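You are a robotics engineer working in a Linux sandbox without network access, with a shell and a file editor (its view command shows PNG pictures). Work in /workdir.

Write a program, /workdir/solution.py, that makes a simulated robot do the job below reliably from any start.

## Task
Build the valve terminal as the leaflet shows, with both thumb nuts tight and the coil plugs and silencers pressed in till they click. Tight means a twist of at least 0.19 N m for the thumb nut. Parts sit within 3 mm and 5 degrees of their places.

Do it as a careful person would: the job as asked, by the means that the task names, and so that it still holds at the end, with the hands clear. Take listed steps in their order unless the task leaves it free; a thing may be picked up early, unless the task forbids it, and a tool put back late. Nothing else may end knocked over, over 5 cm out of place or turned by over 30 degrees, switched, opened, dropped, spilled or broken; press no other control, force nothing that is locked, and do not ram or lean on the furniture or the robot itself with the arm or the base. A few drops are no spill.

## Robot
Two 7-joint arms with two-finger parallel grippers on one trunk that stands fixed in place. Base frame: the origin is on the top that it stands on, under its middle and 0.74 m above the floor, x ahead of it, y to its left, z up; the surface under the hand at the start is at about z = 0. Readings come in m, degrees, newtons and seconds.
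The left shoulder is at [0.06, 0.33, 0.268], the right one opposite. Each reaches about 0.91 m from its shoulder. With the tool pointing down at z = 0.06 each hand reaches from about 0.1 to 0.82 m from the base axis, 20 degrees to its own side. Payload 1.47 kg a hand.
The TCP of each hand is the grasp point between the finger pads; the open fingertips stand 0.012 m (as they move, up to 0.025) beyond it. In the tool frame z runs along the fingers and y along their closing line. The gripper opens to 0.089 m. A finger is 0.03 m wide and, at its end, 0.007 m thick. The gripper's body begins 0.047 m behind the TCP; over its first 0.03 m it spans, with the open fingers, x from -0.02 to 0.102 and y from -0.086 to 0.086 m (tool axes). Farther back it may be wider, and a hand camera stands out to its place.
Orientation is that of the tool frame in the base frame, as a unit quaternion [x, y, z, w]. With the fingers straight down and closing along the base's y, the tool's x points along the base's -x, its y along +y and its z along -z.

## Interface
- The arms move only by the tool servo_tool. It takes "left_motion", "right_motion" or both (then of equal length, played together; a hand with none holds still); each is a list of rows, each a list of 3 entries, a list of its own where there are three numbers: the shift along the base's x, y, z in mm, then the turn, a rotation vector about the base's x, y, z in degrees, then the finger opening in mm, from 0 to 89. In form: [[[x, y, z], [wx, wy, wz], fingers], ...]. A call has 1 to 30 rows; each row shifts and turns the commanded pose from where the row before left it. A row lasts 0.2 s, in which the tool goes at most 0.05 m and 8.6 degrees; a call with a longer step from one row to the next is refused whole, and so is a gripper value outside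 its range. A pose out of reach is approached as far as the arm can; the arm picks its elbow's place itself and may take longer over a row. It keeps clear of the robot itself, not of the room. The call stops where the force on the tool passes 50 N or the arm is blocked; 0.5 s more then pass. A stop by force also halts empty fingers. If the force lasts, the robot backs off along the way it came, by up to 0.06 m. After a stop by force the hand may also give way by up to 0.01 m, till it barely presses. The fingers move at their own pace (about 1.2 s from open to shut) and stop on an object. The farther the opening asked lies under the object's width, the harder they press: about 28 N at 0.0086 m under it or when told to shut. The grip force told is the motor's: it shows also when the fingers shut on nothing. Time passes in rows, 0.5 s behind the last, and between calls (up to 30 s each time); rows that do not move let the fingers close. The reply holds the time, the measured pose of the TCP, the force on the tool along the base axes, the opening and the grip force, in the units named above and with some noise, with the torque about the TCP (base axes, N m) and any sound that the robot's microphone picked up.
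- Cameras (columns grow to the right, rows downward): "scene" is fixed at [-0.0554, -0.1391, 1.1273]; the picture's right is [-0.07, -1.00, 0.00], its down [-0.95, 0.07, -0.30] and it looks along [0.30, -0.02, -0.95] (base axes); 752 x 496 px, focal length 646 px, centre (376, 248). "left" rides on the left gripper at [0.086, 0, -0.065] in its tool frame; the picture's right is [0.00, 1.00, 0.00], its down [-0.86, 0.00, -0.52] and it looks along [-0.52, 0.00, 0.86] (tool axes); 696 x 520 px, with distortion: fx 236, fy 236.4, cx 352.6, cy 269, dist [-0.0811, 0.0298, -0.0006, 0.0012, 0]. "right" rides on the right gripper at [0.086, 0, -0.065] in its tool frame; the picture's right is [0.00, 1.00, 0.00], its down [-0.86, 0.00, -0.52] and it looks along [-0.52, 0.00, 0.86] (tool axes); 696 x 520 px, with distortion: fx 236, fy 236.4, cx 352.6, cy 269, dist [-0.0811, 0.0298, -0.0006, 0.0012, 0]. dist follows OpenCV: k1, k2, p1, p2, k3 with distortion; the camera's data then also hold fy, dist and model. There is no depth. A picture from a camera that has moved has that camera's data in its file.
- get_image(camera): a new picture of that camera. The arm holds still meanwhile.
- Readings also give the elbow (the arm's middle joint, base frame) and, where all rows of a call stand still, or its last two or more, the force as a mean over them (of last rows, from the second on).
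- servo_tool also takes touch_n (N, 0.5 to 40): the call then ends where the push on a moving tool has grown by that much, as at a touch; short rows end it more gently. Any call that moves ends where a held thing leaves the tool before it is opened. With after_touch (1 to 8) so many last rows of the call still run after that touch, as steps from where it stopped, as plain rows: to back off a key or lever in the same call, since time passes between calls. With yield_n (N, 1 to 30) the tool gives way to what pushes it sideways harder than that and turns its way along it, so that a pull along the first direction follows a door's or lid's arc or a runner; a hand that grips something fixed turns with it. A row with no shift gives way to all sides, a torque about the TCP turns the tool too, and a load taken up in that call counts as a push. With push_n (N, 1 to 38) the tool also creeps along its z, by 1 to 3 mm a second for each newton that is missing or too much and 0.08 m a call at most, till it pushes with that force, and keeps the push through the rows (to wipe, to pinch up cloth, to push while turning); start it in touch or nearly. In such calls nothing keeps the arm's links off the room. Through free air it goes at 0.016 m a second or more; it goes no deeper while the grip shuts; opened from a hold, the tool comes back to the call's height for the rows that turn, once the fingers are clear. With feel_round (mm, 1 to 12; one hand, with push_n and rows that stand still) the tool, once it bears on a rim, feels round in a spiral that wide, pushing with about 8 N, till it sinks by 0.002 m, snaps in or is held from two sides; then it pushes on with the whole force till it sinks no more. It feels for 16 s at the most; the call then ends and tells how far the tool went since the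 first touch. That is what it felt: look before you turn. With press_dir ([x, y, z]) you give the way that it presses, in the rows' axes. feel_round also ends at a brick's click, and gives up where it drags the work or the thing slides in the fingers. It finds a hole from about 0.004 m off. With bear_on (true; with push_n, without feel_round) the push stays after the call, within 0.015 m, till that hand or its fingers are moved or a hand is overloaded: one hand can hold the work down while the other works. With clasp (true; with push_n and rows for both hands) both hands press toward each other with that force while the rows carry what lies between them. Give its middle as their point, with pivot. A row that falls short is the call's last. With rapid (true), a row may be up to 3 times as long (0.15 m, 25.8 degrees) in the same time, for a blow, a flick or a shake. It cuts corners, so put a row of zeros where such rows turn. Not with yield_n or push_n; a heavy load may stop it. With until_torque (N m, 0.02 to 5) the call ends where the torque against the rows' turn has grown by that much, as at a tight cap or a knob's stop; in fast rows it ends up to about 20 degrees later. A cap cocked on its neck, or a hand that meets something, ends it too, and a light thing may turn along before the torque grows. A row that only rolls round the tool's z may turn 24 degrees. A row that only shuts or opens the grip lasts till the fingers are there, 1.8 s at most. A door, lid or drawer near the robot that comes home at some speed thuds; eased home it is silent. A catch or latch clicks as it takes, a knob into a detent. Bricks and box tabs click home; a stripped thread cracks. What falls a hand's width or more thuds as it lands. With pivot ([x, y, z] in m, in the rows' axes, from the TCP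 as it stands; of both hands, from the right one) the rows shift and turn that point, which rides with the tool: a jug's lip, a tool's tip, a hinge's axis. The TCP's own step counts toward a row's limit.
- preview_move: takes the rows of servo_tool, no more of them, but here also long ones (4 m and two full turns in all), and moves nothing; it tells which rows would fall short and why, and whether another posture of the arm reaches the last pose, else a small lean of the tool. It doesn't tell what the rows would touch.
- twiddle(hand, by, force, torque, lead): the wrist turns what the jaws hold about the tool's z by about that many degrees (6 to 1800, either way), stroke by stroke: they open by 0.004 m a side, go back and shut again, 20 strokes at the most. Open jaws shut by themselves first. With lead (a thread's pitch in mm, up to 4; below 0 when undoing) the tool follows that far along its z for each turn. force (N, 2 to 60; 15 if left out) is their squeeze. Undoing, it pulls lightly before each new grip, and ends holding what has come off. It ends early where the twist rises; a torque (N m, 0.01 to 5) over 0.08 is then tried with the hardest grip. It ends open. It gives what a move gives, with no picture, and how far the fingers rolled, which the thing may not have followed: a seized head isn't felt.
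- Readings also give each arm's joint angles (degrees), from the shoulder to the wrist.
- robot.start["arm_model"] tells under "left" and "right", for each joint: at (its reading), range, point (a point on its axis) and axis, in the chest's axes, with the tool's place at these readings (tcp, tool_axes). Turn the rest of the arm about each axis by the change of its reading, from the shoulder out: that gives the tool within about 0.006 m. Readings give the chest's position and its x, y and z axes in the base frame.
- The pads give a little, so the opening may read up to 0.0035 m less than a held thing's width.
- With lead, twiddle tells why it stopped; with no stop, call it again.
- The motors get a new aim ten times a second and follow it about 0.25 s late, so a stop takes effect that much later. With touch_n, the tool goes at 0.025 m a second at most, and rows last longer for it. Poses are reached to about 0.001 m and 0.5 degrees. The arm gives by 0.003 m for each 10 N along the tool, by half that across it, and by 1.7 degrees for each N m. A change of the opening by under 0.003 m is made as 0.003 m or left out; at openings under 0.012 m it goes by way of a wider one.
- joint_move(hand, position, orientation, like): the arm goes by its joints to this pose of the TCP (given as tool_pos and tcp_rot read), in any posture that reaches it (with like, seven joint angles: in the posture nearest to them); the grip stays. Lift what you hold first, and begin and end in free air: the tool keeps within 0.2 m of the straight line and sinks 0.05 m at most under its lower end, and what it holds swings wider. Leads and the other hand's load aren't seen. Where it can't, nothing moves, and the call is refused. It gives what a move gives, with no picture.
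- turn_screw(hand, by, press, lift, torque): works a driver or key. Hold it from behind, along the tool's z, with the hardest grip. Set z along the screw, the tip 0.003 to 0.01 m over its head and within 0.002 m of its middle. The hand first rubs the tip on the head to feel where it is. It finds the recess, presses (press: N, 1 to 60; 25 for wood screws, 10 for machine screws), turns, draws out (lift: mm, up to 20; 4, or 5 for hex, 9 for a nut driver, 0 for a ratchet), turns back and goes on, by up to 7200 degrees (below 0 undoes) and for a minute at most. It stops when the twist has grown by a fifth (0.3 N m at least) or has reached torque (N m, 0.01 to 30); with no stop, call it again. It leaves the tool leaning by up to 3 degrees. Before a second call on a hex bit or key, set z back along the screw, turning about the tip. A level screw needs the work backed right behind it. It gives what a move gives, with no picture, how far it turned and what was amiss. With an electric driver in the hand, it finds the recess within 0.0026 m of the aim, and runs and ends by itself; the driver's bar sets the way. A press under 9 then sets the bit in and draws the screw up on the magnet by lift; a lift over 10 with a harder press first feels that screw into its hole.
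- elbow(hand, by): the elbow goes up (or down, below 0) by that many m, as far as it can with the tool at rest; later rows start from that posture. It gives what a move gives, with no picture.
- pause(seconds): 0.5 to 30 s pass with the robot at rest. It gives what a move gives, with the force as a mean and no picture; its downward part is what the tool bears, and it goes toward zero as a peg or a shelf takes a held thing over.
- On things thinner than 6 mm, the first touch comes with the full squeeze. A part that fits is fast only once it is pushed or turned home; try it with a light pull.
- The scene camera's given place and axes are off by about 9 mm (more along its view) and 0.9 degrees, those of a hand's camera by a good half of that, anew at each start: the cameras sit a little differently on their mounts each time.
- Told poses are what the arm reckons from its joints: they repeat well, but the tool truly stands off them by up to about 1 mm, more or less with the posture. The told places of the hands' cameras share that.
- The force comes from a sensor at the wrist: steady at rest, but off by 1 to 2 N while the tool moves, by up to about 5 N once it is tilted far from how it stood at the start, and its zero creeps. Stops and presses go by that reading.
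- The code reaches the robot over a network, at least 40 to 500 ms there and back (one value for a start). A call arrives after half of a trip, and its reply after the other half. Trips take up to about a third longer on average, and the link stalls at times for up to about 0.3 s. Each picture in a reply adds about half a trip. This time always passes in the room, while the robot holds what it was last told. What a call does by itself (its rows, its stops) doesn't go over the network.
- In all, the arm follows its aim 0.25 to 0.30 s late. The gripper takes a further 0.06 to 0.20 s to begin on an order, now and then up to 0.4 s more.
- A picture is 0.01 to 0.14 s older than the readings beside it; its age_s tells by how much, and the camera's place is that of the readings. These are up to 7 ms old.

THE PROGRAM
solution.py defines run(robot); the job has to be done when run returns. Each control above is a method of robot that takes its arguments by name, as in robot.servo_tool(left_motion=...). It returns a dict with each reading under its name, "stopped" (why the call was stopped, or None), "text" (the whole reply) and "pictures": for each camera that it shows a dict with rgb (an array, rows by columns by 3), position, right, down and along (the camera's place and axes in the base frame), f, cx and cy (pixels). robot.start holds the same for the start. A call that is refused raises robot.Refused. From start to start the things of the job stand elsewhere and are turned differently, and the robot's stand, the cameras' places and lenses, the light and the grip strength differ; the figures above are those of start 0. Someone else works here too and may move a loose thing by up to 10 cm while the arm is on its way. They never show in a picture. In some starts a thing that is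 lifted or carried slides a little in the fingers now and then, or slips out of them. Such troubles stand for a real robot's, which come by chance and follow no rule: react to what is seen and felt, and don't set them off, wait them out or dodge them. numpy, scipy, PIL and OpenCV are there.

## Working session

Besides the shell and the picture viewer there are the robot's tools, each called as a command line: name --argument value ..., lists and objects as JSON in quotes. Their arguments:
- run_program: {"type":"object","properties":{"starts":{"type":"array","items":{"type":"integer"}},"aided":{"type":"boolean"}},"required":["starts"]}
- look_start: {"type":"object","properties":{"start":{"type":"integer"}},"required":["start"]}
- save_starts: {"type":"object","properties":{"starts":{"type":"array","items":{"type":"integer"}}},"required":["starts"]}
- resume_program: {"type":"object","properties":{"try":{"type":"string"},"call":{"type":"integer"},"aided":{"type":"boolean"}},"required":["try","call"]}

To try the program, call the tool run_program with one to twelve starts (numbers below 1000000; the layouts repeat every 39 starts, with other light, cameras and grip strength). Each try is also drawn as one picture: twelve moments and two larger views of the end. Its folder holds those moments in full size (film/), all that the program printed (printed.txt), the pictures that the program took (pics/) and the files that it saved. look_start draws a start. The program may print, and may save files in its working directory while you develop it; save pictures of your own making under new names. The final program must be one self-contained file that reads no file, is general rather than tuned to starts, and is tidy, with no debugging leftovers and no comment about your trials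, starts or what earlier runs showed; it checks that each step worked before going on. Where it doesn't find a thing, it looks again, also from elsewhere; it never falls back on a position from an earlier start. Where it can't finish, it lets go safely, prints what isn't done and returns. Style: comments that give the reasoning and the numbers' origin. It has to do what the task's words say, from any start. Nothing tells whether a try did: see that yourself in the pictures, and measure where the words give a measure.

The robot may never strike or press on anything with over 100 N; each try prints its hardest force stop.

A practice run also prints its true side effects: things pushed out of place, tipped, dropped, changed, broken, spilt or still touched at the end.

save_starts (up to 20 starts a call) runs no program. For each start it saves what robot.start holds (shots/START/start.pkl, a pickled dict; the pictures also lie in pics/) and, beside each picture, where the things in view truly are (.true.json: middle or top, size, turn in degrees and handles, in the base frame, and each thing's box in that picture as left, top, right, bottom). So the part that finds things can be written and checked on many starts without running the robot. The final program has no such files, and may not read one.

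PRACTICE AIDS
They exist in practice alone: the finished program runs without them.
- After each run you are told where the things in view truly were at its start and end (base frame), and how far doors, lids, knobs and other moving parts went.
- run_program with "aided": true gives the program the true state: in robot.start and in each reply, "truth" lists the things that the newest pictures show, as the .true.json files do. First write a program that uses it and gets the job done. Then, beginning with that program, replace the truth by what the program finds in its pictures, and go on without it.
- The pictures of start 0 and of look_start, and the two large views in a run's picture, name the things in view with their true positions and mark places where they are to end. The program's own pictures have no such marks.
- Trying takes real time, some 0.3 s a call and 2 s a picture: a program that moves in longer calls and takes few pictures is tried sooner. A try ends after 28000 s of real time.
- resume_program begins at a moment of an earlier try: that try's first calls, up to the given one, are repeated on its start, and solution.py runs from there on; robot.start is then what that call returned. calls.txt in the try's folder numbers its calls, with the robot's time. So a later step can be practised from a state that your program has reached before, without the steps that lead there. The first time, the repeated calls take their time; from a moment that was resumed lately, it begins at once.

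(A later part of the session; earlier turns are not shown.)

run_program --starts '[420,424,417,415,390,391,392,393,394,395,396,397]'

```text
start 420: the program ran to its end; ended at 1751 s after 793 calls; force stops 0; side effects: none; picture: runs/038_start420/film.png
truly, at the start (base frame, m): solenoid valve middle [0.278, 0.001, 0.03], turned 165.0 degrees; solenoid valve middle [0.19, 0.055, 0.03], turned 48.0 degrees; solenoid valve middle [0.497, 0.007, 0.03], turned 79.0 degrees; solenoid valve middle [0.157, -0.035, 0.03], turned 30.0 degrees; blanking block middle [0.258, 0.256, 0.015], turned -29.0 degrees; clamp bar middle [0.225, -0.217, 0.005], turned -99.0 degrees; thumb nut middle [0.315, -0.684, 0.009], turned 155.0 degrees; thumb nut middle [0.039, -0.531, 0.009], turned 153.0 degrees; silencer middle [0.062, -0.442, 0.008], turned -152.0 degrees; silencer middle [0.143, -0.548, 0.008], turned 147.0 degrees; coil plug middle [0.384, -0.107, 0.009], turned 112.0 degrees; coil plug middle [0.344, -0.736, 0.009], turned -142.0 degrees; coil plug middle [0.457, -0.573, 0.009], turned -154.0 degrees; coil plug middle [0.211, -0.484, 0.009], turned -172.0 degrees; leaflet middle [0.551, -0.295, 0.133], turned -84.0 degrees
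truly, at the end (base frame, m): solenoid valve middle [0.3, -0.23, 0.06], turned -90.0 degrees; solenoid valve middle [0.3, -0.302, 0.06], turned -90.0 degrees; solenoid valve middle [0.3, -0.158, 0.059], turned -90.0 degrees; solenoid valve middle [0.3, -0.194, 0.06], turned -90.0 degrees; blanking block middle [0.3, -0.266, 0.045], turned 90.0 degrees; clamp bar middle [0.288, -0.229, 0.065], turned -90.0 degrees; thumb nut middle [0.288, -0.108, 0.078], turned 155.0 degrees; thumb nut middle [0.288, -0.352, 0.079], turned 34.0 degrees; silencer middle [0.318, -0.075, 0.057], turned 133.0 degrees; silencer middle [0.318, -0.385, 0.057], turned -103.0 degrees; coil plug middle [0.316, -0.194, 0.095], turned -1.0 degrees; coil plug middle [0.316, -0.302, 0.096], turned 0.0 degrees; coil plug middle [0.316, -0.158, 0.095], turned 90.0 degrees; coil plug middle [0.316, -0.23, 0.096], turned -1.0 degrees
fitting the right thumb nut: the hand did not get through (out of reach)
fitting the right thumb nut: the hand did not get through (out of reach)
real 2466 cpu 164 sim 1751 calls 793 pics 133 fitted 14

start 424: the program ran to its end; ended at 2387 s after 1009 calls; force stops 1, the hardest at 50 N; side effects: none; picture: runs/038_start424/film.png
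truly, at the start (base frame, m): solenoid valve middle [0.386, 0.479, 0.03], turned 92.0 degrees; solenoid valve middle [0.333, 0.397, 0.03], turned 36.0 degrees; solenoid valve middle [0.703, 0.408, 0.03], turned -174.0 degrees; solenoid valve middle [0.468, 0.23, 0.03], turned 164.0 degrees; blanking block middle [0.571, 0.477, 0.015], turned 126.0 degrees; clamp bar middle [0.258, 0.243, 0.005], turned -145.0 degrees; thumb nut middle [0.139, 0.234, 0.009], turned 53.0 degrees; thumb nut middle [0.421, 0.114, 0.009], turned 105.0 degrees; silencer middle [-0.094, -0.004, 0.008], turned -31.0 degrees; silencer middle [0.051, -0.105, 0.008], turned -115.0 degrees; coil plug middle [0.038, 0.12, 0.009], turned -150.0 degrees; coil plug middle [0.354, -0.151, 0.009], turned 13.0 degrees; coil plug middle [-0.034, 0.105, 0.009], turned -103.0 degrees; leaflet middle [0.553, 0.035, 0.133], turned -129.0 degrees; silencer holder middle [0.194, -0.081, 0.009], turned -135.0 degrees
truly, at the end (base frame, m): solenoid valve middle [0.333, 0.191, 0.06], turned -135.0 degrees; solenoid valve middle [0.281, 0.14, 0.06], turned -135.0 degrees; solenoid valve middle [0.383, 0.242, 0.06], turned -135.0 degrees; solenoid valve middle [0.358, 0.216, 0.06], turned -135.0 degrees; blanking block middle [0.307, 0.165, 0.045], turned -135.0 degrees; clamp bar middle [0.324, 0.2, 0.065], turned -135.0 degrees; thumb nut middle [0.238, 0.113, 0.078], turned 135.0 degrees; silencer middle [0.235, 0.069, 0.057], turned -102.0 degrees; coil plug middle [0.394, 0.23, 0.096], turned 44.0 degrees; coil plug middle [0.369, 0.205, 0.095], turned -45.0 degrees; coil plug middle [0.293, 0.129, 0.095], turned -45.0 degrees; coil plug middle [0.344, 0.179, 0.095], turned -45.0 degrees; leaflet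 middle [0.566, 0.033, 0.133], turned -128.0 degrees; silencer holder middle [0.194, -0.081, 0.009], turned -135.0 degrees
fitting the right thumb nut: the arm was stopped on its way
fitting the left silencer: no free way for the arm
fitting the right silencer: the robot refuses the way
real 3209 cpu 306 sim 2387 calls 1009 pics 168 fitted 14

start 417: the program ran to its end; ended at 1820 s after 866 calls; force stops 0; side effects: none; picture: runs/038_start417/film.png
truly, at the start (base frame, m): solenoid valve middle [0.212, 0.434, 0.03], turned -41.0 degrees; solenoid valve middle [0.011, 0.412, 0.03], turned 71.0 degrees; solenoid valve middle [0.237, 0.51, 0.03], turned -172.0 degrees; solenoid valve middle [0.334, 0.627, 0.03], turned 133.0 degrees; blanking block middle [0.346, 0.479, 0.015], turned 142.0 degrees; clamp bar middle [0.177, 0.192, 0.005], turned -94.0 degrees; thumb nut middle [0.077, -0.046, 0.009], turned -39.0 degrees; thumb nut middle [0.161, -0.186, 0.009], turned 58.0 degrees; silencer middle [0.069, 0.207, 0.008], turned 164.0 degrees; silencer middle [0.277, -0.069, 0.008], turned 145.0 degrees; coil plug middle [0.317, -0.231, 0.009], turned 141.0 degrees; coil plug middle [0.125, -0.071, 0.009], turned 97.0 degrees; coil plug middle [0.385, -0.287, 0.009], turned -32.0 degrees; coil plug middle [0.158, 0.01, 0.009], turned 69.0 degrees; silencer holder middle [0.345, -0.12, 0.009], turned -90.0 degrees
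truly, at the end (base frame, m): solenoid valve middle [0.25, 0.242, 0.06], turned -90.0 degrees; solenoid valve middle [0.25, 0.206, 0.06], turned -91.0 degrees; solenoid valve middle [0.25, 0.17, 0.06], turned -90.0 degrees; solenoid valve middle [0.25, 0.098, 0.059], turned -90.0 degrees; blanking block middle [0.25, 0.134, 0.045], turned -90.0 degrees; clamp bar middle [0.239, 0.17, 0.065], turned -90.0 degrees; thumb nut middle [0.238, 0.292, 0.078], turned -151.0 degrees; thumb nut middle [0.238, 0.048, 0.078], turned -155.0 degrees; silencer middle [0.268, 0.325, 0.057], turned 137.0 degrees; silencer middle [0.268, 0.015, 0.057], turned -120.0 degrees; coil plug middle [0.266, 0.242, 0.096], turned -90.0 degrees; coil plug middle [0.266, 0.17, 0.095], turned -91.0 degrees; coil plug middle [0.266, 0.098, 0.095], turned 179.0 degrees; coil plug middle [0.266, 0.206, 0.096], turned -91.0 degrees; sensor carton middle [0.195, -0.8, 0.009], turned -6.0 degrees
fitting the blue valve in station 2: the hand did not get through (out of reach)
fitting the right thumb nut: the thumb nut is not between the fingers
real 2568 cpu 226 sim 1820 calls 866 pics 143 fitted 14

start 415: the program ran to its end; ended at 2161 s after 993 calls; force stops 0; side effects: none; picture: runs/038_start415/film.png
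truly, at the start (base frame, m): solenoid valve middle [0.401, 0.468, 0.03], turned 167.0 degrees; solenoid valve middle [0.306, 0.443, 0.03], turned -57.0 degrees; solenoid valve middle [0.159, 0.315, 0.03], turned 174.0 degrees; solenoid valve middle [0.475, 0.533, 0.03], turned -166.0 degrees; clamp bar middle [0.112, 0.024, 0.005], turned -110.0 degrees; thumb nut middle [0.447, -0.296, 0.009], turned 175.0 degrees; thumb nut middle [0.294, -0.096, 0.009], turned -151.0 degrees; silencer middle [0.246, -0.342, 0.008], turned -59.0 degrees; silencer middle [0.124, -0.248, 0.008], turned 166.0 degrees; coil plug middle [0.216, 0.129, 0.009], turned 95.0 degrees; coil plug middle [0.551, -0.114, 0.009], turned -34.0 degrees; coil plug middle [0.344, -0.061, 0.009], turned -17.0 degrees; coil plug middle [0.242, -0.111, 0.009], turned -139.0 degrees; leaflet middle [0.511, 0.167, 0.133], turned -92.0 degrees; silencer holder middle [0.395, -0.12, 0.009], turned -90.0 degrees
truly, at the end (base frame, m): solenoid valve middle [0.3, 0.242, 0.06], turned -91.0 degrees; solenoid valve middle [0.3, 0.206, 0.06], turned -90.0 degrees; solenoid valve middle [0.3, 0.17, 0.06], turned -90.0 degrees; solenoid valve middle [0.3, 0.098, 0.06], turned -90.0 degrees; blanking block middle [0.3, 0.134, 0.045], turned 90.0 degrees; clamp bar middle [0.288, 0.17, 0.065], turned 90.0 degrees; thumb nut middle [0.288, 0.292, 0.078], turned 127.0 degrees; thumb nut middle [0.288, 0.048, 0.078], turned 8.0 degrees; silencer middle [0.318, 0.325, 0.057], turned 95.0 degrees; silencer middle [0.118, -0.25, 0.008], turned -136.0 degrees; coil plug middle [0.316, 0.242, 0.095], turned 88.0 degrees; coil plug middle [0.316, 0.098, 0.095], turned -92.0 degrees; coil plug middle [0.316, 0.206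, 0.095], turned -90.0 degrees; coil plug middle [0.316, 0.17, 0.095], turned -91.0 degrees; silencer holder middle [0.395, -0.12, 0.009], turned -90.0 degrees
fitting the white valve in station 3: the hand did not get through (out of reach)
fitting the white valve in station 3: the white valve lies otherwise than it seemed
fitting the coil plug in station 5: the coil plug is not between the fingers
fitting the coil plug in station 5: the hand did not get through (stopped in row 2 (left hand): the force on the tool changed by as much as was asked)
fitting the left silencer: the hand did not get through (out of reach)
fitting the right silencer: the hand did not get through (out of reach)
fitting the right silencer: no free way for the arm
fitting the right silencer: no free way for the arm
fitting the right silencer: no free way for the arm
fitting the right silencer: no free way for the arm
fitting the right silencer: no free way for the arm
fitting the right silencer: no free way for the arm
fitting the right silencer: no free way for the arm
Stopped: fitting the right silencer does not succeed. Not done: fitting the right silencer, pressing in the right silencer.
real 3048 cpu 281 sim 2161 calls 993 pics 170 fitted 13

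start 390: the program ran to its end; ended at 1534 s after 690 calls; force stops 0; side effects: none; picture: runs/038_start390/film.png
truly, at the start (base frame, m): solenoid valve middle [0.4, 0.082, 0.03], turned -77.0 degrees; solenoid valve middle [0.224, -0.057, 0.03], turned -113.0 degrees; solenoid valve middle [0.248, 0.045, 0.03], turned 156.0 degrees; solenoid valve middle [0.373, 0.223, 0.03], turned 147.0 degrees; blanking block middle [0.409, -0.14, 0.015], turned 11.0 degrees; clamp bar middle [0.16, -0.523, 0.005], turned -57.0 degrees; thumb nut middle [0.187, -0.212, 0.009], turned 8.0 degrees; thumb nut middle [0.364, -0.296, 0.009], turned 127.0 degrees; silencer middle [0.186, -0.337, 0.008], turned 114.0 degrees; silencer middle [0.319, -0.551, 0.008], turned 54.0 degrees; coil plug middle [0.412, -0.633, 0.009], turned -131.0 degrees; coil plug middle [0.387, -0.2, 0.009], turned 7.0 degrees; coil plug middle [0.329, -0.456, 0.009], turned 47.0 degrees; coil plug middle [0.332, -0.708, 0.009], turned -95.0 degrees; leaflet middle [0.572, -0.308, 0.133], turned -83.0 degrees
truly, at the end (base frame, m): solenoid valve middle [0.3, -0.158, 0.06], turned -91.0 degrees; solenoid valve middle [0.3, -0.194, 0.06], turned -90.0 degrees; solenoid valve middle [0.3, -0.23, 0.06], turned -90.0 degrees; solenoid valve middle [0.3, -0.302, 0.059], turned -90.0 degrees; blanking block middle [0.3, -0.266, 0.045], turned -91.0 degrees; clamp bar middle [0.289, -0.23, 0.065], turned 90.0 degrees; thumb nut middle [0.288, -0.352, 0.078], turned 70.0 degrees; thumb nut middle [0.288, -0.108, 0.079], turned 102.0 degrees; silencer middle [0.318, -0.075, 0.057], turned 124.0 degrees; silencer middle [0.318, -0.385, 0.057], turned -117.0 degrees; coil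 plug middle [0.316, -0.158, 0.096], turned 90.0 degrees; coil plug middle [0.316, -0.194, 0.096], turned 0.0 degrees; coil plug middle [0.316, -0.23, 0.095], turned 0.0 degrees; coil plug middle [0.316, -0.302, 0.095], turned 1.0 degrees
real 2184 cpu 129 sim 1534 calls 690 pics 112 fitted 14

start 391: the program ran to its end; ended at 1437 s after 683 calls; force stops 0; side effects: none; picture: runs/038_start391/film.png
truly, at the start (base frame, m): solenoid valve middle [0.395, 0.201, 0.03], turned -103.0 degrees; solenoid valve middle [0.178, 0.279, 0.03], turned 70.0 degrees; solenoid valve middle [0.256, 0.416, 0.03], turned 37.0 degrees; solenoid valve middle [0.272, 0.329, 0.03], turned -62.0 degrees; blanking block middle [0.307, 0.513, 0.015], turned 49.0 degrees; clamp bar middle [0.207, -0.031, 0.005], turned 81.0 degrees; thumb nut middle [0.238, -0.292, 0.009], turned 82.0 degrees; thumb nut middle [0.111, 0.13, 0.009], turned 84.0 degrees; silencer middle [0.377, 0.079, 0.008], turned 55.0 degrees; silencer middle [0.374, -0.308, 0.008], turned -142.0 degrees; coil plug middle [0.444, -0.185, 0.009], turned -97.0 degrees; coil plug middle [0.497, -0.207, 0.009], turned 65.0 degrees; coil plug middle [0.289, -0.236, 0.009], turned 48.0 degrees; coil plug middle [0.132, -0.167, 0.009], turned -73.0 degrees; silencer holder middle [0.395, -0.22, 0.009], turned -90.0 degrees; leaflet middle [0.561, 0.102, 0.133], turned -84.0 degrees
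truly, at the end (base frame, m): solenoid valve middle [0.3, 0.142, 0.06], turned -90.0 degrees; solenoid valve middle [0.3, -0.002, 0.06], turned -90.0 degrees; solenoid valve middle [0.3, 0.07, 0.06], turned -90.0 degrees; solenoid valve middle [0.3, 0.106, 0.06], turned -90.0 degrees; blanking block middle [0.3, 0.034, 0.045], turned -90.0 degrees; clamp bar middle [0.288, 0.069, 0.065], turned 90.0 degrees; thumb nut middle [0.288, -0.052, 0.078], turned 66.0 degrees; thumb nut middle [0.288, 0.192, 0.078], turned 170.0 degrees; silencer middle [0.318, 0.225, 0.057], turned -27.0 degrees; silencer middle [0.318, -0.085, 0.057], turned 30.0 degrees; coil plug middle [0.316, 0.106, 0.096], turned 179.0 degrees; coil plug middle [0.316, -0.002, 0.095], turned -3.0 degrees; coil plug middle [0.316, 0.142, 0.096], turned 0.0 degrees; coil plug middle [0.316, 0.07, 0.095], turned 0.0 degrees
fitting the clamp bar: the clamp bar is not seen on its place
real 2133 cpu 129 sim 1437 calls 683 pics 113 fitted 14

start 392: the program ran to its end; ended at 1793 s after 827 calls; force stops 0; side effects: none; picture: runs/038_start392/film.png
truly, at the start (base frame, m): solenoid valve middle [0.256, 0.549, 0.03], turned 166.0 degrees; solenoid valve middle [0.23, 0.259, 0.03], turned -152.0 degrees; solenoid valve middle [0.336, 0.418, 0.03], turned -169.0 degrees; solenoid valve middle [0.374, 0.152, 0.03], turned 118.0 degrees; blanking block middle [0.398, 0.445, 0.015], turned -15.0 degrees; clamp bar middle [0.228, 0.06, 0.005], turned -95.0 degrees; thumb nut middle [0.334, -0.217, 0.009], turned -83.0 degrees; thumb nut middle [0.169, -0.023, 0.009], turned 47.0 degrees; silencer middle [0.136, -0.08, 0.008], turned 139.0 degrees; silencer middle [0.178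, -0.22, 0.008], turned 54.0 degrees; coil plug middle [0.17, 0.15, 0.009], turned -20.0 degrees; coil plug middle [0.273, -0.213, 0.009], turned -163.0 degrees; coil plug middle [0.274, -0.154, 0.009], turned 110.0 degrees; coil plug middle [0.381, -0.09, 0.009], turned -110.0 degrees; leaflet middle [0.559, 0.151, 0.133], turned -95.0 degrees; silencer holder middle [0.395, -0.22, 0.009], turned -90.0 degrees
truly, at the end (base frame, m): solenoid valve middle [0.3, 0.142, 0.06], turned -90.0 degrees; solenoid valve middle [0.3, -0.002, 0.059], turned -90.0 degrees; solenoid valve middle [0.3, 0.07, 0.06], turned -90.0 degrees; solenoid valve middle [0.3, 0.106, 0.06], turned -90.0 degrees; blanking block middle [0.3, 0.034, 0.045], turned 90.0 degrees; clamp bar middle [0.289, 0.07, 0.065], turned -90.0 degrees; thumb nut middle [0.288, -0.052, 0.078], turned 105.0 degrees; thumb nut middle [0.288, 0.192, 0.078], turned 69.0 degrees; silencer middle [0.318, 0.225, 0.057], turned -31.0 degrees; silencer middle [0.318, -0.085, 0.057], turned -5.0 degrees; coil plug middle [0.316, -0.002, 0.095], turned 179.0 degrees; coil plug middle [0.316, 0.07, 0.095], turned 1.0 degrees; coil plug middle [0.316, 0.107, 0.096], turned 1.0 degrees; coil plug middle [0.316, 0.142, 0.096], turned 180.0 degrees
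fitting the white valve in station 1: the arm was stopped on its way
fitting the right thumb nut: the arm was stopped on its way
fitting the coil plug in station 2: the coil plug is not between the fingers
real 2631 cpu 189 sim 1793 calls 827 pics 135 fitted 14

start 393: the program ran to its end; ended at 2045 s after 814 calls; force stops 0; side effects: none; picture: runs/038_start393/film.png
truly, at the start (base frame, m): solenoid valve middle [0.301, 0.28, 0.03], turned 109.0 degrees; solenoid valve middle [0.295, 0.441, 0.03], turned -89.0 degrees; solenoid valve middle [0.093, 0.172, 0.03], turned -2.0 degrees; solenoid valve middle [0.302, 0.371, 0.03], turned -76.0 degrees; blanking block middle [0.207, 0.401, 0.015], turned -155.0 degrees; clamp bar middle [0.239, 0.142, 0.005], turned -91.0 degrees; thumb nut middle [0.104, -0.001, 0.009], turned 83.0 degrees; thumb nut middle [0.227, -0.025, 0.009], turned -75.0 degrees; silencer middle [0.163, 0.147, 0.008], turned 101.0 degrees; silencer middle [0.352, -0.418, 0.008], turned -99.0 degrees; coil plug middle [0.216, -0.259, 0.009], turned 53.0 degrees; coil plug middle [0.39, -0.122, 0.009], turned -68.0 degrees; coil plug middle [0.098, -0.057, 0.009], turned 63.0 degrees; coil plug middle [0.157, -0.247, 0.009], turned 121.0 degrees; leaflet middle [0.566, 0.068, 0.133], turned -82.0 degrees; silencer holder middle [0.395, -0.22, 0.009], turned -90.0 degrees
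truly, at the end (base frame, m): solenoid valve middle [0.3, 0.142, 0.06], turned -90.0 degrees; solenoid valve middle [0.3, -0.002, 0.06], turned -90.0 degrees; solenoid valve middle [0.3, 0.07, 0.06], turned -90.0 degrees; solenoid valve middle [0.3, 0.106, 0.06], turned -90.0 degrees; blanking block middle [0.3, 0.034, 0.045], turned -89.0 degrees; clamp bar middle [0.289, 0.071, 0.065], turned 90.0 degrees; thumb nut middle [0.288, -0.052, 0.078], turned -160.0 degrees; thumb nut middle [0.288, 0.192, 0.078], turned 163.0 degrees; silencer middle [0.318, 0.225, 0.057], turned 103.0 degrees; silencer middle [0.318, -0.085, 0.057], turned 31.0 degrees; coil plug middle [0.316, 0.106, 0.095], turned -90.0 degrees; coil plug middle [0.316, 0.142, 0.096], turned -180.0 degrees; coil plug middle [0.316, -0.002, 0.095], turned 89.0 degrees; coil plug middle [0.316, 0.07, 0.095], turned 0.0 degrees
fitting the blue valve in station 2: the hand did not get through (stopped in row 4 (right hand): the held thing left the tool)
fitting the left silencer: the arm was stopped on its way
fitting the left silencer: the arm was stopped on its way
real 2760 cpu 190 sim 2045 calls 814 pics 139 fitted 14

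start 394: the program ran to its end; ended at 2109 s after 913 calls; force stops 0; side effects: none; picture: runs/038_start394/film.png
truly, at the start (base frame, m): solenoid valve middle [0.152, 0.044, 0.03], turned 78.0 degrees; solenoid valve middle [0.208, 0.286, 0.03], turned 137.0 degrees; solenoid valve middle [0.176, 0.403, 0.03], turned -28.0 degrees; solenoid valve middle [0.442, 0.237, 0.03], turned 178.0 degrees; blanking block middle [0.31, 0.333, 0.015], turned 121.0 degrees; clamp bar middle [0.21, 0.05, 0.005], turned -89.0 degrees; thumb nut middle [0.236, -0.12, 0.009], turned -18.0 degrees; thumb nut middle [0.127, -0.141, 0.009], turned -137.0 degrees; silencer middle [0.184, -0.177, 0.008], turned -173.0 degrees; silencer middle [0.239, -0.001, 0.008], turned -90.0 degrees; coil plug middle [0.17, -0.246, 0.009], turned -120.0 degrees; coil plug middle [0.282, -0.298, 0.009], turned 13.0 degrees; coil plug middle [0.332, -0.431, 0.009], turned 82.0 degrees; coil plug middle [0.525, -0.357, 0.009], turned 175.0 degrees; leaflet middle [0.541, -0.067, 0.133], turned -90.0 degrees; silencer holder middle [0.395, -0.22, 0.009], turned -90.0 degrees
truly, at the end (base frame, m): solenoid valve middle [0.3, 0.142, 0.06], turned -90.0 degrees; solenoid valve middle [0.3, -0.002, 0.059], turned -90.0 degrees; solenoid valve middle [0.3, 0.07, 0.06], turned -90.0 degrees; solenoid valve middle [0.3, 0.106, 0.06], turned -90.0 degrees; blanking block middle [0.3, 0.034, 0.045], turned -90.0 degrees; clamp bar middle [0.289, 0.07, 0.065], turned -90.0 degrees; thumb nut middle [0.288, 0.192, 0.079], turned 99.0 degrees; thumb nut middle [0.288, -0.052, 0.078], turned 109.0 degrees; silencer middle [0.318, 0.225, 0.057], turned -25.0 degrees;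 silencer middle [0.318, -0.085, 0.057], turned -54.0 degrees; coil plug middle [0.316, 0.07, 0.095], turned -1.0 degrees; coil plug middle [0.316, 0.106, 0.096], turned -2.0 degrees; coil plug middle [0.316, 0.142, 0.096], turned 0.0 degrees; coil plug middle [0.316, -0.002, 0.095], turned -180.0 degrees
fitting the blue valve in station 5: the arm was stopped on its way
fitting the blue valve in station 5: the hand did not get through (stopped in row 5 (left hand): the force on the tool changed by as much as was asked)
fitting the blue valve in station 5: the arm was stopped on its way
real 2907 cpu 215 sim 2109 calls 913 pics 146 fitted 14

start 395: the program ran to its end; ended at 1509 s after 699 calls; force stops 0; side effects: none; picture: runs/038_start395/film.png
truly, at the start (base frame, m): solenoid valve middle [0.171, -0.101, 0.03], turned 130.0 degrees; solenoid valve middle [0.249, 0.074, 0.03], turned -6.0 degrees; solenoid valve middle [0.066, -0.088, 0.03], turned -15.0 degrees; solenoid valve middle [0.32, 0.007, 0.03], turned -11.0 degrees; blanking block middle [0.088, 0.129, 0.015], turned -178.0 degrees; clamp bar middle [0.362, -0.178, 0.005], turned 93.0 degrees; thumb nut middle [0.346, -0.671, 0.009], turned -161.0 degrees; thumb nut middle [0.097, -0.252, 0.009], turned 39.0 degrees; silencer middle [0.568, -0.496, 0.008], turned -11.0 degrees; silencer middle [0.393, -0.383, 0.008], turned -47.0 degrees; coil plug middle [0.07, -0.587, 0.009], turned 122.0 degrees; coil plug middle [0.319, -0.473, 0.009], turned -17.0 degrees; coil plug middle [0.197, -0.724, 0.009], turned -176.0 degrees; coil plug middle [0.189, -0.381, 0.009], turned -8.0 degrees; leaflet middle [0.576, -0.223, 0.133], turned -83.0 degrees
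truly, at the end (base frame, m): solenoid valve middle [0.3, -0.158, 0.06], turned -90.0 degrees; solenoid valve middle [0.3, -0.302, 0.06], turned -90.0 degrees; solenoid valve middle [0.3, -0.23, 0.06], turned -90.0 degrees; solenoid valve middle [0.3, -0.194, 0.06], turned -90.0 degrees; blanking block middle [0.3, -0.266, 0.045], turned -90.0 degrees; clamp bar middle [0.289, -0.229, 0.065], turned 90.0 degrees; thumb nut middle [0.288, -0.108, 0.078], turned 28.0 degrees; thumb nut middle [0.288, -0.352, 0.078], turned 179.0 degrees; silencer middle [0.318, -0.385, 0.057], turned -105.0 degrees; silencer middle [0.318, -0.075, 0.057], turned 132.0 degrees; coil plug middle [0.316, -0.302, 0.095], turned 2.0 degrees; coil plug middle [0.316, -0.194, 0.096], turned 2.0 degrees; coil plug middle [0.316, -0.158, 0.096], turned 91.0 degrees; coil plug middle [0.316, -0.23, 0.095], turned 0.0 degrees
fitting the coil plug in station 1: the coil plug is not between the fingers
real 2191 cpu 148 sim 1509 calls 699 pics 117 fitted 14

start 396: the program ran to its end; ended at 2036 s after 798 calls; force stops 0; side effects: none; picture: runs/038_start396/film.png
truly, at the start (base frame, m): solenoid valve middle [0.304, 0.582, 0.03], turned -164.0 degrees; solenoid valve middle [0.265, 0.401, 0.03], turned -139.0 degrees; solenoid valve middle [0.422, 0.46, 0.03], turned -101.0 degrees; solenoid valve middle [0.177, 0.413, 0.03], turned -122.0 degrees; blanking block middle [0.154, 0.148, 0.015], turned 86.0 degrees; clamp bar middle [0.332, 0.174, 0.005], turned 80.0 degrees; thumb nut middle [0.329, -0.127, 0.009], turned -144.0 degrees; thumb nut middle [0.189, -0.218, 0.009], turned -33.0 degrees; silencer middle [0.289, -0.173, 0.008], turned -67.0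 degrees; silencer middle [0.224, -0.351, 0.008], turned -97.0 degrees; coil plug middle [0.459, -0.365, 0.009], turned 76.0 degrees; coil plug middle [0.144, 0.03, 0.009], turned 175.0 degrees; coil plug middle [0.313, 0.006, 0.009], turned 133.0 degrees; coil plug middle [0.096, 0.069, 0.009], turned -35.0 degrees; leaflet middle [0.511, 0.078, 0.133], turned -100.0 degrees; silencer holder middle [0.345, -0.22, 0.009], turned -90.0 degrees
truly, at the end (base frame, m): solenoid valve middle [0.25, 0.07, 0.06], turned -90.0 degrees; solenoid valve middle [0.25, 0.106, 0.06], turned -90.0 degrees; solenoid valve middle [0.25, 0.142, 0.06], turned -90.0 degrees; solenoid valve middle [0.25, -0.002, 0.059], turned -90.0 degrees; blanking block middle [0.25, 0.034, 0.045], turned 90.0 degrees; clamp bar middle [0.239, 0.07, 0.065], turned -90.0 degrees; thumb nut middle [0.238, -0.052, 0.078], turned -176.0 degrees; silencer middle [0.268, -0.085, 0.057], turned -42.0 degrees; coil plug middle [0.266, -0.002, 0.095], turned -1.0 degrees; coil plug middle [0.266, 0.07, 0.095], turned 0.0 degrees; coil plug middle [0.266, 0.106, 0.096], turned -1.0 degrees; coil plug middle [0.266, 0.142, 0.096], turned 0.0 degrees
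fitting the coil plug in station 2: the coil plug lies otherwise than it seemed
real 2717 cpu 151 sim 2036 calls 798 pics 123 fitted 14

start 397: the program ran to its end; ended at 1582 s after 759 calls; force stops 0; side effects: none; picture: runs/038_start397/film.png
truly, at the start (base frame, m): solenoid valve middle [0.312, 0.357, 0.03], turned -15.0 degrees; solenoid valve middle [0.282, 0.568, 0.03], turned 60.0 degrees; solenoid valve middle [0.229, 0.295, 0.03], turned -38.0 degrees; blanking block middle [0.458, 0.552, 0.015], turned -172.0 degrees; clamp bar middle [0.154, 0.192, 0.005], turned 94.0 degrees; thumb nut middle [0.376, 0.011, 0.009], turned 155.0 degrees; thumb nut middle [0.208, -0.083, 0.009], turned -10.0 degrees; silencer middle [0.212, -0.164, 0.008], turned -69.0 degrees; silencer middle [0.497, -0.356, 0.008], turned -95.0 degrees; coil plug middle [0.154, -0.221, 0.009], turned 88.0 degrees; coil plug middle [0.082, 0.101, 0.009], turned 87.0 degrees; coil plug middle [0.208, 0.048, 0.009], turned -171.0 degrees; coil plug middle [0.225, -0.035, 0.009], turned 140.0 degrees; leaflet middle [0.572, 0.081, 0.133], turned -90.0 degrees; silencer holder middle [0.395, -0.17, 0.009], turned -90.0 degrees
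truly, at the end (base frame, m): solenoid valve middle [0.3, 0.12, 0.06], turned -90.0 degrees; solenoid valve middle [0.3, 0.048, 0.06], turned -90.0 degrees; solenoid valve middle [0.3, 0.192, 0.06], turned -90.0 degrees; solenoid valve middle [0.3, 0.156, 0.06], turned -90.0 degrees; blanking block middle [0.3, 0.084, 0.045], turned -90.0 degrees; clamp bar middle [0.288, 0.121, 0.065], turned 90.0 degrees; thumb nut middle [0.288, 0.242, 0.078], turned 118.0 degrees; thumb nut middle [0.288, -0.002, 0.078], turned 25.0 degrees; silencer middle [0.318, 0.275, 0.057], turned -3.0 degrees; silencer middle [0.318, -0.035, 0.057], turned 31.0 degrees; coil plug middle [0.316, 0.192, 0.095], turned 1.0 degrees; coil plug middle [0.316, 0.048, 0.095], turned 179.0 degrees; coil plug middle [0.316, 0.12, 0.095], turned -1.0 degrees; coil plug middle [0.316, 0.156, 0.095], turned 0.0 degrees
fitting the blue valve in station 2: the hand did not get through (stopped in row 4 (right hand): the held thing left the tool)
fitting the blanking block in station 4: the blanking block is not between the fingers
real 2338 cpu 156 sim 1582 calls 759 pics 126 fitted 14
```

```bash
cd /workdir; grep -vE "^  #" runs/038_start415/log.txt | grep -vE "obs .* things [0-9.]+s  $" | sed -n '/DONE pressing in the left sil/,$p' | head -60 | cut -c1-200; n=$(grep -n "DONE pressing in the left sil" runs/038_start415/log.txt | cut -d: -f1); tail -n +$n runs/038_start415/log.txt | grep -B12 -A8 -m1 "SAY" | cut -c1-260
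```

```text
DONE pressing in the left silencer 1874s
DRAG silencer [ 124. -248.    8.] left way [ 97. -26.   0.] tool z [-0.61 -0.35 -0.71] cost 15
   obs 15 things 0.3s  +silen(124,-248,8|-104,93 s1.3 t2.1)
   obs 15 things 0.3s -silen(143,-253,8|-104,93 s0.0 t2.1) +silen(121,-251,8|-114,93 s1.2 t2.0?)
   truth after []
AGAIN fitting the right silencer 1900s
INSPECTED silencer [ 120.91 -250.64    8.48]
AGAIN fitting the right silencer 1900s
DRAG silencer [ 121. -251.    8.] left way [ 91. -41.   0.] tool z [-0.68 -0.18 -0.71] cost 14
   obs 15 things 0.2s  +silen(122,-252,8|-116,93 s1.0 t2.1)
   obs 15 things 0.5s -silen(141,-260,8|-116,93 s0.0 t2.1) +silen(120,-251,8|-124,93 s1.1 t2.1?)
   truth after []
AGAIN fitting the right silencer 1923s
INSPECTED silencer [ 119.7  -250.96    8.48]
AGAIN fitting the right silencer 1923s
DRAG silencer [ 120. -251.    8.] left way [ 83. -56.   0.] tool z [-0.68 -0.18 -0.71] cost 15
   obs 15 things 0.4s  +silen(120,-251,8|-123,93 s1.0 t2.1)
   obs 15 things 0.3s -silen(137,-262,8|-123,93 s0.0 t2.1) +silen(119,-252,8|-127,93 s1.1 t1.9?)
   truth after []
AGAIN fitting the right silencer 1948s
INSPECTED silencer [ 118.68 -251.96    8.48]
AGAIN fitting the right silencer 1948s
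DRAG silencer [ 119. -252.    8.] left way [ 80. -60.   0.] tool z [-0.68 -0.18 -0.71] cost 17
   obs 15 things 0.3s  +silen(119,-252,8|-127,93 s1.0 t2.1)
   obs 14 things 0.3s -silen(144,-270,8|-127,93 s0.0 t2.1) 
   truth after []
AGAIN fitting the right silencer 1974s
SEARCH
SEARCH
   obs 15 things 0.3s  +silen(116,-250,8|-126,93 s0.7 t2.0?)
INSPECTED silencer [ 116.41 -249.99    8.48]
AGAIN fitting the right silencer 1994s
DRAG silencer [ 116. -250.    8.] left way [ 81. -59.   0.] tool z [-0.68 -0.18 -0.71] cost 19
   obs 15 things 0.3s  +silen(117,-250,8|-123,93 s1.0 t2.1)
   obs 14 things 0.3s -silen(133,-262,8|-123,93 s0.0 t2.1) 
   truth after []
AGAIN fitting the right silencer 2026s
SEARCH
SEARCH
   obs 15 things 0.3s  +silen(117,-250,8|-133,93 s0.7 t2.1?)
INSPECTED silencer [ 117.32 -250.3     8.48]
AGAIN fitting the right silencer 2050s
PICK silencer [ 117. -250.    8.] right STAGE to [132. -30.  10.] cost 19 85 14 real 2885
SAY fitting the right silencer: the hand did not get through (out of reach)
AGAIN fitting the right silencer 2091s
INSPECTED silencer [ 117.32 -250.3     8.48]
AGAIN fitting the right silencer 2091s
DRAG silencer [ 117. -250.    8.] left way [ 51. -48.   0.] tool z [-0.71  0.   -0.71] cost 27
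SAY fitting the right silencer: no free way for the arm
AGAIN fitting the right silencer 2091s
DRAG silencer [ 117. -250.    8.] right way [ 73. -68.   0.] tool z [-0.87  0.   -0.5 ] cost 35
SAY fitting the right silencer: no free way for the arm
AGAIN fitting the right silencer 2109s
DRAG silencer [ 117. -250.    8.] left way [ 51. -48.   0.] tool z [-0.71  0.   -0.71] cost 42
SAY fitting the right silencer: no free way for the arm
AGAIN fitting the right silencer 2109s
DRAG silencer [ 117. -250.    8.] right way [ 73. -68.   0.] tool z [-0.87  0.   -0.5 ] cost 51
SAY fitting the right silencer: no free way for the arm
AGAIN fitting the right silencer 2109s
DRAG silencer [ 117. -250.    8.] left way [ 51. -48.   0.] tool z [-0.87  0.   -0.5 ] cost 48
  #970 2067s joint r  [-100.8 -746.3  379.9] F [ 1.4 -0.1  0.4] w 34.6 T [ 0.05  0.21 -0.07] q [-100  -21  -19  120   19   64   57] dR    dq 2.8
  #971 2070s joint r  [-412.6 -565.9  355.8] F [ 0.6 -0.7  0.8] w 34.6 T [ 0.18  0.03 -0.05] q [-125  -17  -33  127   39   35  111] dR    dq 2.9
  #972 2072s joint r  [-384.  -329.2  113.7] F [ 0.8 -0.2  0.7] w 34.6 T [0.05 0.15 0.02] q [-128   14  -56  126   19   54  108] dR    dq 2.4
  #973 2074s joint r  [-273.3 -363.1  108. ] F [1.3 0.2 0. ] w 34.6 T [-0.02  0.18 -0.02] q [-126   15  -54  126   15   76   80] dR    dq 0.7
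  #974 2075s joint r  [-170.2 -378.5  146. ] F [0.7 0.4 0.5] w 34.6 T [-0.04  0.12 -0.05] q [-127   14  -49  128   11   98   53] dR    dq 3.9
  #975 2077s joint r  [ -88.3 -258.   124.7] F [1.1 0.6 0.3] w 34.6 T [-0.04  0.06 -0.04] q [-113   38  -67  138    3   96   68] dR    dq 1.7
  #976 2078s joint r  [ -38.9 -245.8  122.9] F [1.6 0.9 0.7] w 34.6 T [-0.03  0.13 -0.1 ] q [-117   44  -68  143    6   96   76] dR    dq 1.8
  #977 2079s joint r  [ 145.5 -231.3  111.5] F [0.8 0.  0.7] w 34.6 T [ 0.07  0.12 -0.05] q [-147   63  -88  164   20   81  115] dR    dq 1.6
  #978 PIC 161_r by look_again
   obs 15 things 0.2s  
  #979 2081s servo r  [ 145.1 -231.   111.5] F [0.9 0.  0.5] w 34.6 T [ 0.05  0.1  -0.05] q [-147   63  -88  164   20   81  115] dR    
  #980 2084s servo r {'touch_n': 8} [ 107.1 -231.3   64.1] F [1.2 0.3 1.1] w 34.6 T [ 0.1   0.18 -0.11] q [-150   61  -75  160   29   81  122] dR   {'right hand out of reach, approached as far as the arm can': "row 4 (row 4: the arm would meet the robot's body
SAY fitting the right silencer: the hand did not get through (out of reach)
  #981 2086s servo r {'touch_n': 15} [ 106.5 -231.7   88.8] F [1.3 0.1 0.6] w 34.6 T [ 0.06  0.13 -0.11] q [-149   17  -92  162   -8   78  158] dR    
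  #982 2091s servo r {'touch_n': 10} [ 166.6 -231.9  163.8] F [1.  0.5 0.4] w 34.6 T [ 0.01  0.09 -0.12] q [-130   39 -122  166  -12   85  135] dR    
  #983 PIC 162_r by recover
   obs 15 things 0.1s  
AGAIN fitting the right silencer 2091s
INSPECTED silencer [ 117.32 -250.3     8.48]
AGAIN fitting the right silencer 2091s
DRAG silencer [ 117. -250.    8.] left way [ 51. -48.   0.] tool z [-0.71  0.   -0.71] cost 27
```

```bash
cd /workdir; grep -n -iE "force on the tool passed|50 N|blocked|overload" runs/038_start424/log.txt | cut -c1-300 | head; grep -B14 -A6 -m1 "SAY" runs/038_start424/log.txt | cut -c1-260
```

```text
594:  #421 1146s servo r  [306.6  -5.3  25.6] F [ 0.3 -1.1 -0.2] w 27.6 T [ 0.02  0.02 -0.18] q [  19   70   49   74  -26  113 -151] dR  stopped in row 1 (right hand): the force on the tool passed its limit  {'the right forearm leant on something, up to 32 N': '', 'hardest press of base, trunk or ar
595:  #422 1148s servo r {'touch_n': 15} [305.4  -5.5  50.5] F [ 0.4 -0.7 -0.8] w 37.9 T [-0.05  0.08 -0.16] q [  18   67   50   75  -24  115 -151] dR   {'hardest press of base, trunk or arm so far': '34 N', 'stops so far': '1, the hardest at 50 N'} 
596:  #423 1151s servo r {'touch_n': 10} [306.1  -5.5 101.1] F [ 0.8 -1.1 -0.6] w 37.9 T [ 0.    0.09 -0.23] q [  17   62   52   75  -22  119 -150] dR   {'hardest press of base, trunk or arm so far': '34 N', 'stops so far': '1, the hardest at 50 N'} 
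601:  #425 1156s joint r  [348.6 -41.6 187.7] F [ 0.5 -1.2 -0.4] w 37.9 T [ 0.08  0.04 -0.17] q [  20   33   35   88  -14  110 -100] dR   {'hardest press of base, trunk or arm so far': '34 N', 'stops so far': '1, the hardest at 50 N'} dq 0.3
602:  #426 1158s joint r  [372.7 -99.8 297.3] F [ 0.7 -0.7 -0.7] w 37.9 T [ 0.04  0.09 -0.1 ] q [ 22   4  19 100  -7 102 -50] dR   {'hardest press of base, trunk or arm so far': '34 N', 'stops so far': '1, the hardest at 50 N'} dq 1.7
603:  #427 1160s joint r  [ 360.2 -177.   404.2] F [ 0.9 -0.8 -1. ] w 37.9 T [ 0.06  0.11 -0.03] q [ 27 -25   0 112   0  93   0] dR   {'hardest press of base, trunk or arm so far': '34 N', 'stops so far': '1, the hardest at 50 N'} dq 0.2
604:  #428 1163s servo l  [118.  662.5 403.9] F [-0.2 -0.6 -0.4] w 37.7 T [ 0.1  -0.03 -0.04] q [-77 -25  -2 112  -1  93   1] dR   {'hardest press of base, trunk or arm so far': '34 N', 'stops so far': '1, the hardest at 50 N'} 
605:  #429 1165s joint l  [286.3 585.2 349.6] F [-0.2 -0.3 -0.3] w 37.7 T [ 0.04 -0.03 -0.03] q [-40 -21  -3 117  -7  91  32] dR   {'hardest press of base, trunk or arm so far': '34 N', 'stops so far': '1, the hardest at 50 N'} dq 1.2
606:  #430 1166s joint l  [383.5 427.6 297.7] F [-0.2 -0.1 -0.3] w 37.7 T [ 0.01  0.   -0.06] q [ -6 -17  -2 122 -11  88  62] dR   {'hardest press of base, trunk or arm so far': '34 N', 'stops so far': '1, the hardest at 50 N'} dq 0.7
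607:  #431 1168s joint l  [379.4 246.7 249.3] F [ 0.2  0.  -0.2] w 37.7 T [ 0.01  0.05 -0.05] q [ 28 -13  -1 127 -16  86  93] dR   {'hardest press of base, trunk or arm so far': '34 N', 'stops so far': '1, the hardest at 50 N'} dq 2.0
  #246 619s joint r  [196.1 234.7 100.5] F [0.  0.4 0.9] w 44.4 T [-0.05 -0.11  0.04] q [  56   59    4   61   43   99 -133] dR    dq 3.8
  #247 PIC 050_r by look_again
   obs 15 things 0.6s  +thumb(139,234,9|-118,0 s1.1 t2.5)
  #248 621s servo r  [197.3 234.3 101.2] F [-0.3  0.6  0.6] w 44.4 T [-0.06 -0.09  0.05] q [  55   58    4   63   44   98 -133] dR    
  #249 624s servo r {'touch_n': 8} [156.3 234.2  50.7] F [-0.4  0.5  0.4] w 44.4 T [-0.05 -0.07  0.04] q [  58   58    5   71   45   90 -136] dR    
  #250 626s servo r {'touch_n': 8} [156.7 234.2  26.2] F [-0.5  0.8  0.6] w 44.4 T [-0.07 -0.11  0.08] q [  58   61    6   70   44   88 -138] dR    
  #251 PIC 051_r by pick
   low 0.87 [-0.44 -0.06  0.01] truth []
  #252 629s servo r  [156.7 234.2  26.3] F [-0.3  1.   0.5] w 24.7 T [-0.07 -0.07  0.08] q [  58   61    6   70   44   88 -138] dR    
   hold vs plan [-0.    0.    0.06 -0.   -0.25  0.  ]
  #253 630s servo r  [157.2 234.   50.4] F [-0.1  0.5 -0.3] w 24.7 T [-0.05 -0.04  0.04] q [  59   58    4   71   46   90 -137] dR    
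  #254 632s servo r  [197.  234.5 101.2] F [-0.5  0.4  0.3] w 24.7 T [-0.05 -0.13  0.03] q [  55   58    4   63   44   98 -133] dR    
  #255 634s joint r  [266.2  80.6 144.2] F [-0.2 -0.5 -0.5] w 24.5 T [ 0.02 -0.03 -0.07] q [  28   58   40   66    2  116 -143] dR    dq 1.1
  #256 636s joint r  [293.3   8.3 107.8] F [ 0.1 -1.5 -1. ] w 0.0 T [ 0.01  0.07 -0.18] q [  18   62   51   74  -17  118 -148] dR  stopped (right hand): the held thing left the tool; the commanded pose {'heard': 'thud'} dq 5.6
SAY fitting the right thumb nut: the arm was stopped on its way
  #257 PIC 052_r by recover
   obs 14 things 1.3s  +holde(194,-82,9|44,0 s0.9 t2.6) +coil (354,-152,9|103,90 s0.9 t2.7)
AGAIN fitting the right thumb nut 636s
  #258 640s servo r  [293.4   8.2 107.5] F [-0.1 -1.2  0.1] w 88.3 T [ 0.08 -0.01 -0.15] q [  18   62   51   74  -17  118 -148] dR    
  #259 642s joint r  [278.7  21.  112.5] F [ 0.4 -0.8 -0.4] w 88.3 T [ 0.05  0.04 -0.13] q [  28   38   35   94  -12   97 -142] dR    dq 1.1
  #260 643s joint r  [290.1  18.2 120.6] F [ 0.5 -1.  -0.4] w 88.3 T [ 0.11  0.07 -0.09] q [  40   17   19  113   -6   74 -134] dR    dq 1.8
```

```bash
cd /workdir; sed -n '575,596p' runs/038_start424/log.txt | cut -c1-330; echo; grep -hoE "\{?'the [a-z ]*(leant|struck|touched|brushed|hit)[^']*'" runs/03[58]_start*/log.txt | sort | uniq -c; grep -lE "leant|hardest press" runs/03*_start*/log.txt; grep -nE "leant" runs/038_start424/log.txt | cut -c1-200
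```

```text
  #406 1121s joint r  [ 97.8 131.9 102.8] F [ 0.5 -0.3 -0.3] w 37.7 T [-0.02  0.05 -0.12] q [  42   51   36   85   13   95 -136] dR    dq 0.3
  #407 PIC 079_r by look_again
   obs 15 things 0.3s  +coil (38,120,9|-58,90 s1.1 t2.6)
  #408 1123s servo r  [ 97.6 132.  102.3] F [ 0.3 -0.3 -0.4] w 37.7 T [-0.03  0.05 -0.1 ] q [  43   53   36   83   12   97 -136] dR    
  #409 1126s servo r {'touch_n': 8} [ 57.5 132.1  52.5] F [ 0.8 -0.3 -0.3] w 37.7 T [-0.02  0.06 -0.14] q [  46   56   36   87   11   89 -136] dR    
  #410 1129s servo r {'touch_n': 8} [ 57.8 131.8  27.1] F [ 0.4 -0.2  0.3] w 37.7 T [ 0.   -0.03 -0.09] q [  46   59   35   86   10   87 -137] dR    
  #411 PIC 080_r by pick
   low 0.76 [-0.05 -0.19  0.12] truth []
  #412 1131s servo r  [ 57.8 131.8  27.4] F [ 0.1 -0.1  0.5] w 18.0 T [-0.02  0.01 -0.09] q [  46   59   35   86   10   87 -137] dR    
   hold vs plan [ 0.13  0.    0.08 -0.   -0.09  0.  ]
  #413 1132s servo r  [ 57.9 131.4  51.8] F [ 0.5 -0.7 -0.1] w 18.0 T [ 0.02  0.01 -0.14] q [  45   56   37   87   11   88 -136] dR    
  #414 1134s servo r  [ 97.7 131.8 102.6] F [ 0.2 -0.9 -0.4] w 18.0 T [ 0.02  0.02 -0.16] q [  43   52   36   83   12   97 -136] dR    
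  #415 1136s joint r  [269.1  20.9 124.4] F [ 0.5 -0.6 -0.6] w 18.0 T [-0.02  0.06 -0.15] q [  19   57   52   79  -15  115 -148] dR    dq 0.3
  #416 1137s joint r  [304.1  -7.  101.7] F [ 0.6 -0.8 -0.3] w 18.0 T [ 0.01  0.03 -0.17] q [  17   62   52   75  -22  119 -149] dR    dq 0.4
  #417 PIC 081_r by set_down
   measure 0.83 [ 0.05 -0.78 -0.09  0.01 -0.   -0.  ] truth []
  #418 1141s servo r {'touch_n': 8} [303.6  -6.7  52.4] F [ 0.6 -0.4 -0.6] w 18.0 T [-0.04  0.06 -0.16] q [  18   67   50   75  -24  115 -150] dR    
  #419 1143s servo r {'touch_n': 5} [307.2  -5.7  36.5] F [ 0.5 -0.6 -0.2] w 18.0 T [ 0.01  0.02 -0.15] q [  19   68   49   74  -25  114 -151] dR   {'the right forearm leant on something, up to 22 N': ''} 
  #420 1145s servo r {'touch_n': 3} [308.7  -5.4  29.2] F [ 0.6 -0.7 -0.8] w 18.0 T [-0.03  0.07 -0.17] q [  19   69   49   74  -26  113 -151] dR   {'the right forearm leant on something, up to 34 N': '', 'hardest press of base, trunk or arm so far': '34 N'} 
  #421 1146s servo r  [306.6  -5.3  25.6] F [ 0.3 -1.1 -0.2] w 27.6 T [ 0.02  0.02 -0.18] q [  19   70   49   74  -26  113 -151] dR  stopped in row 1 (right hand): the force on the tool passed its limit  {'the right forearm leant on something, up to 32 N': '', 'hardest press of base, trunk or arm so far': '34 N', 'stops so far':
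  #422 1148s servo r {'touch_n': 15} [305.4  -5.5  50.5] F [ 0.4 -0.7 -0.8] w 37.9 T [-0.05  0.08 -0.16] q [  18   67   50   75  -24  115 -151] dR   {'hardest press of base, trunk or arm so far': '34 N', 'stops so far': '1, the hardest at 50 N'} 
  #423 1151s servo r {'touch_n': 10} [306.1  -5.5 101.1] F [ 0.8 -1.1 -0.6] w 37.9 T [ 0.    0.09 -0.23] q [  17   62   52   75  -22  119 -150] dR   {'hardest press of base, trunk or arm so far': '34 N', 'stops so far': '1, the hardest at 50 N'} 

      1 {'the right forearm leant on something, up to 19 N'
      1 {'the right forearm leant on something, up to 22 N'
      2 {'the right forearm leant on something, up to 29 N'
      1 {'the right forearm leant on something, up to 30 N'
      1 {'the right forearm leant on something, up to 32 N'
      1 {'the right forearm leant on something, up to 34 N'
runs/030_start122/log.txt
runs/035_start34/log.txt
runs/038_start424/log.txt
592:  #419 1143s servo r {'touch_n': 5} [307.2  -5.7  36.5] F [ 0.5 -0.6 -0.2] w 18.0 T [ 0.01  0.02 -0.15] q [  19   68   49   74  -25  114 -151] dR   {'the right forearm leant on something, up to 22
593:  #420 1145s servo r {'touch_n': 3} [308.7  -5.4  29.2] F [ 0.6 -0.7 -0.8] w 18.0 T [-0.03  0.07 -0.17] q [  19   69   49   74  -26  113 -151] dR   {'the right forearm leant on something, up to 34
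594:  #421 1146s servo r  [306.6  -5.3  25.6] F [ 0.3 -1.1 -0.2] w 27.6 T [ 0.02  0.02 -0.18] q [  19   70   49   74  -26  113 -151] dR  stopped in row 1 (right hand): the force on the tool passed its
```

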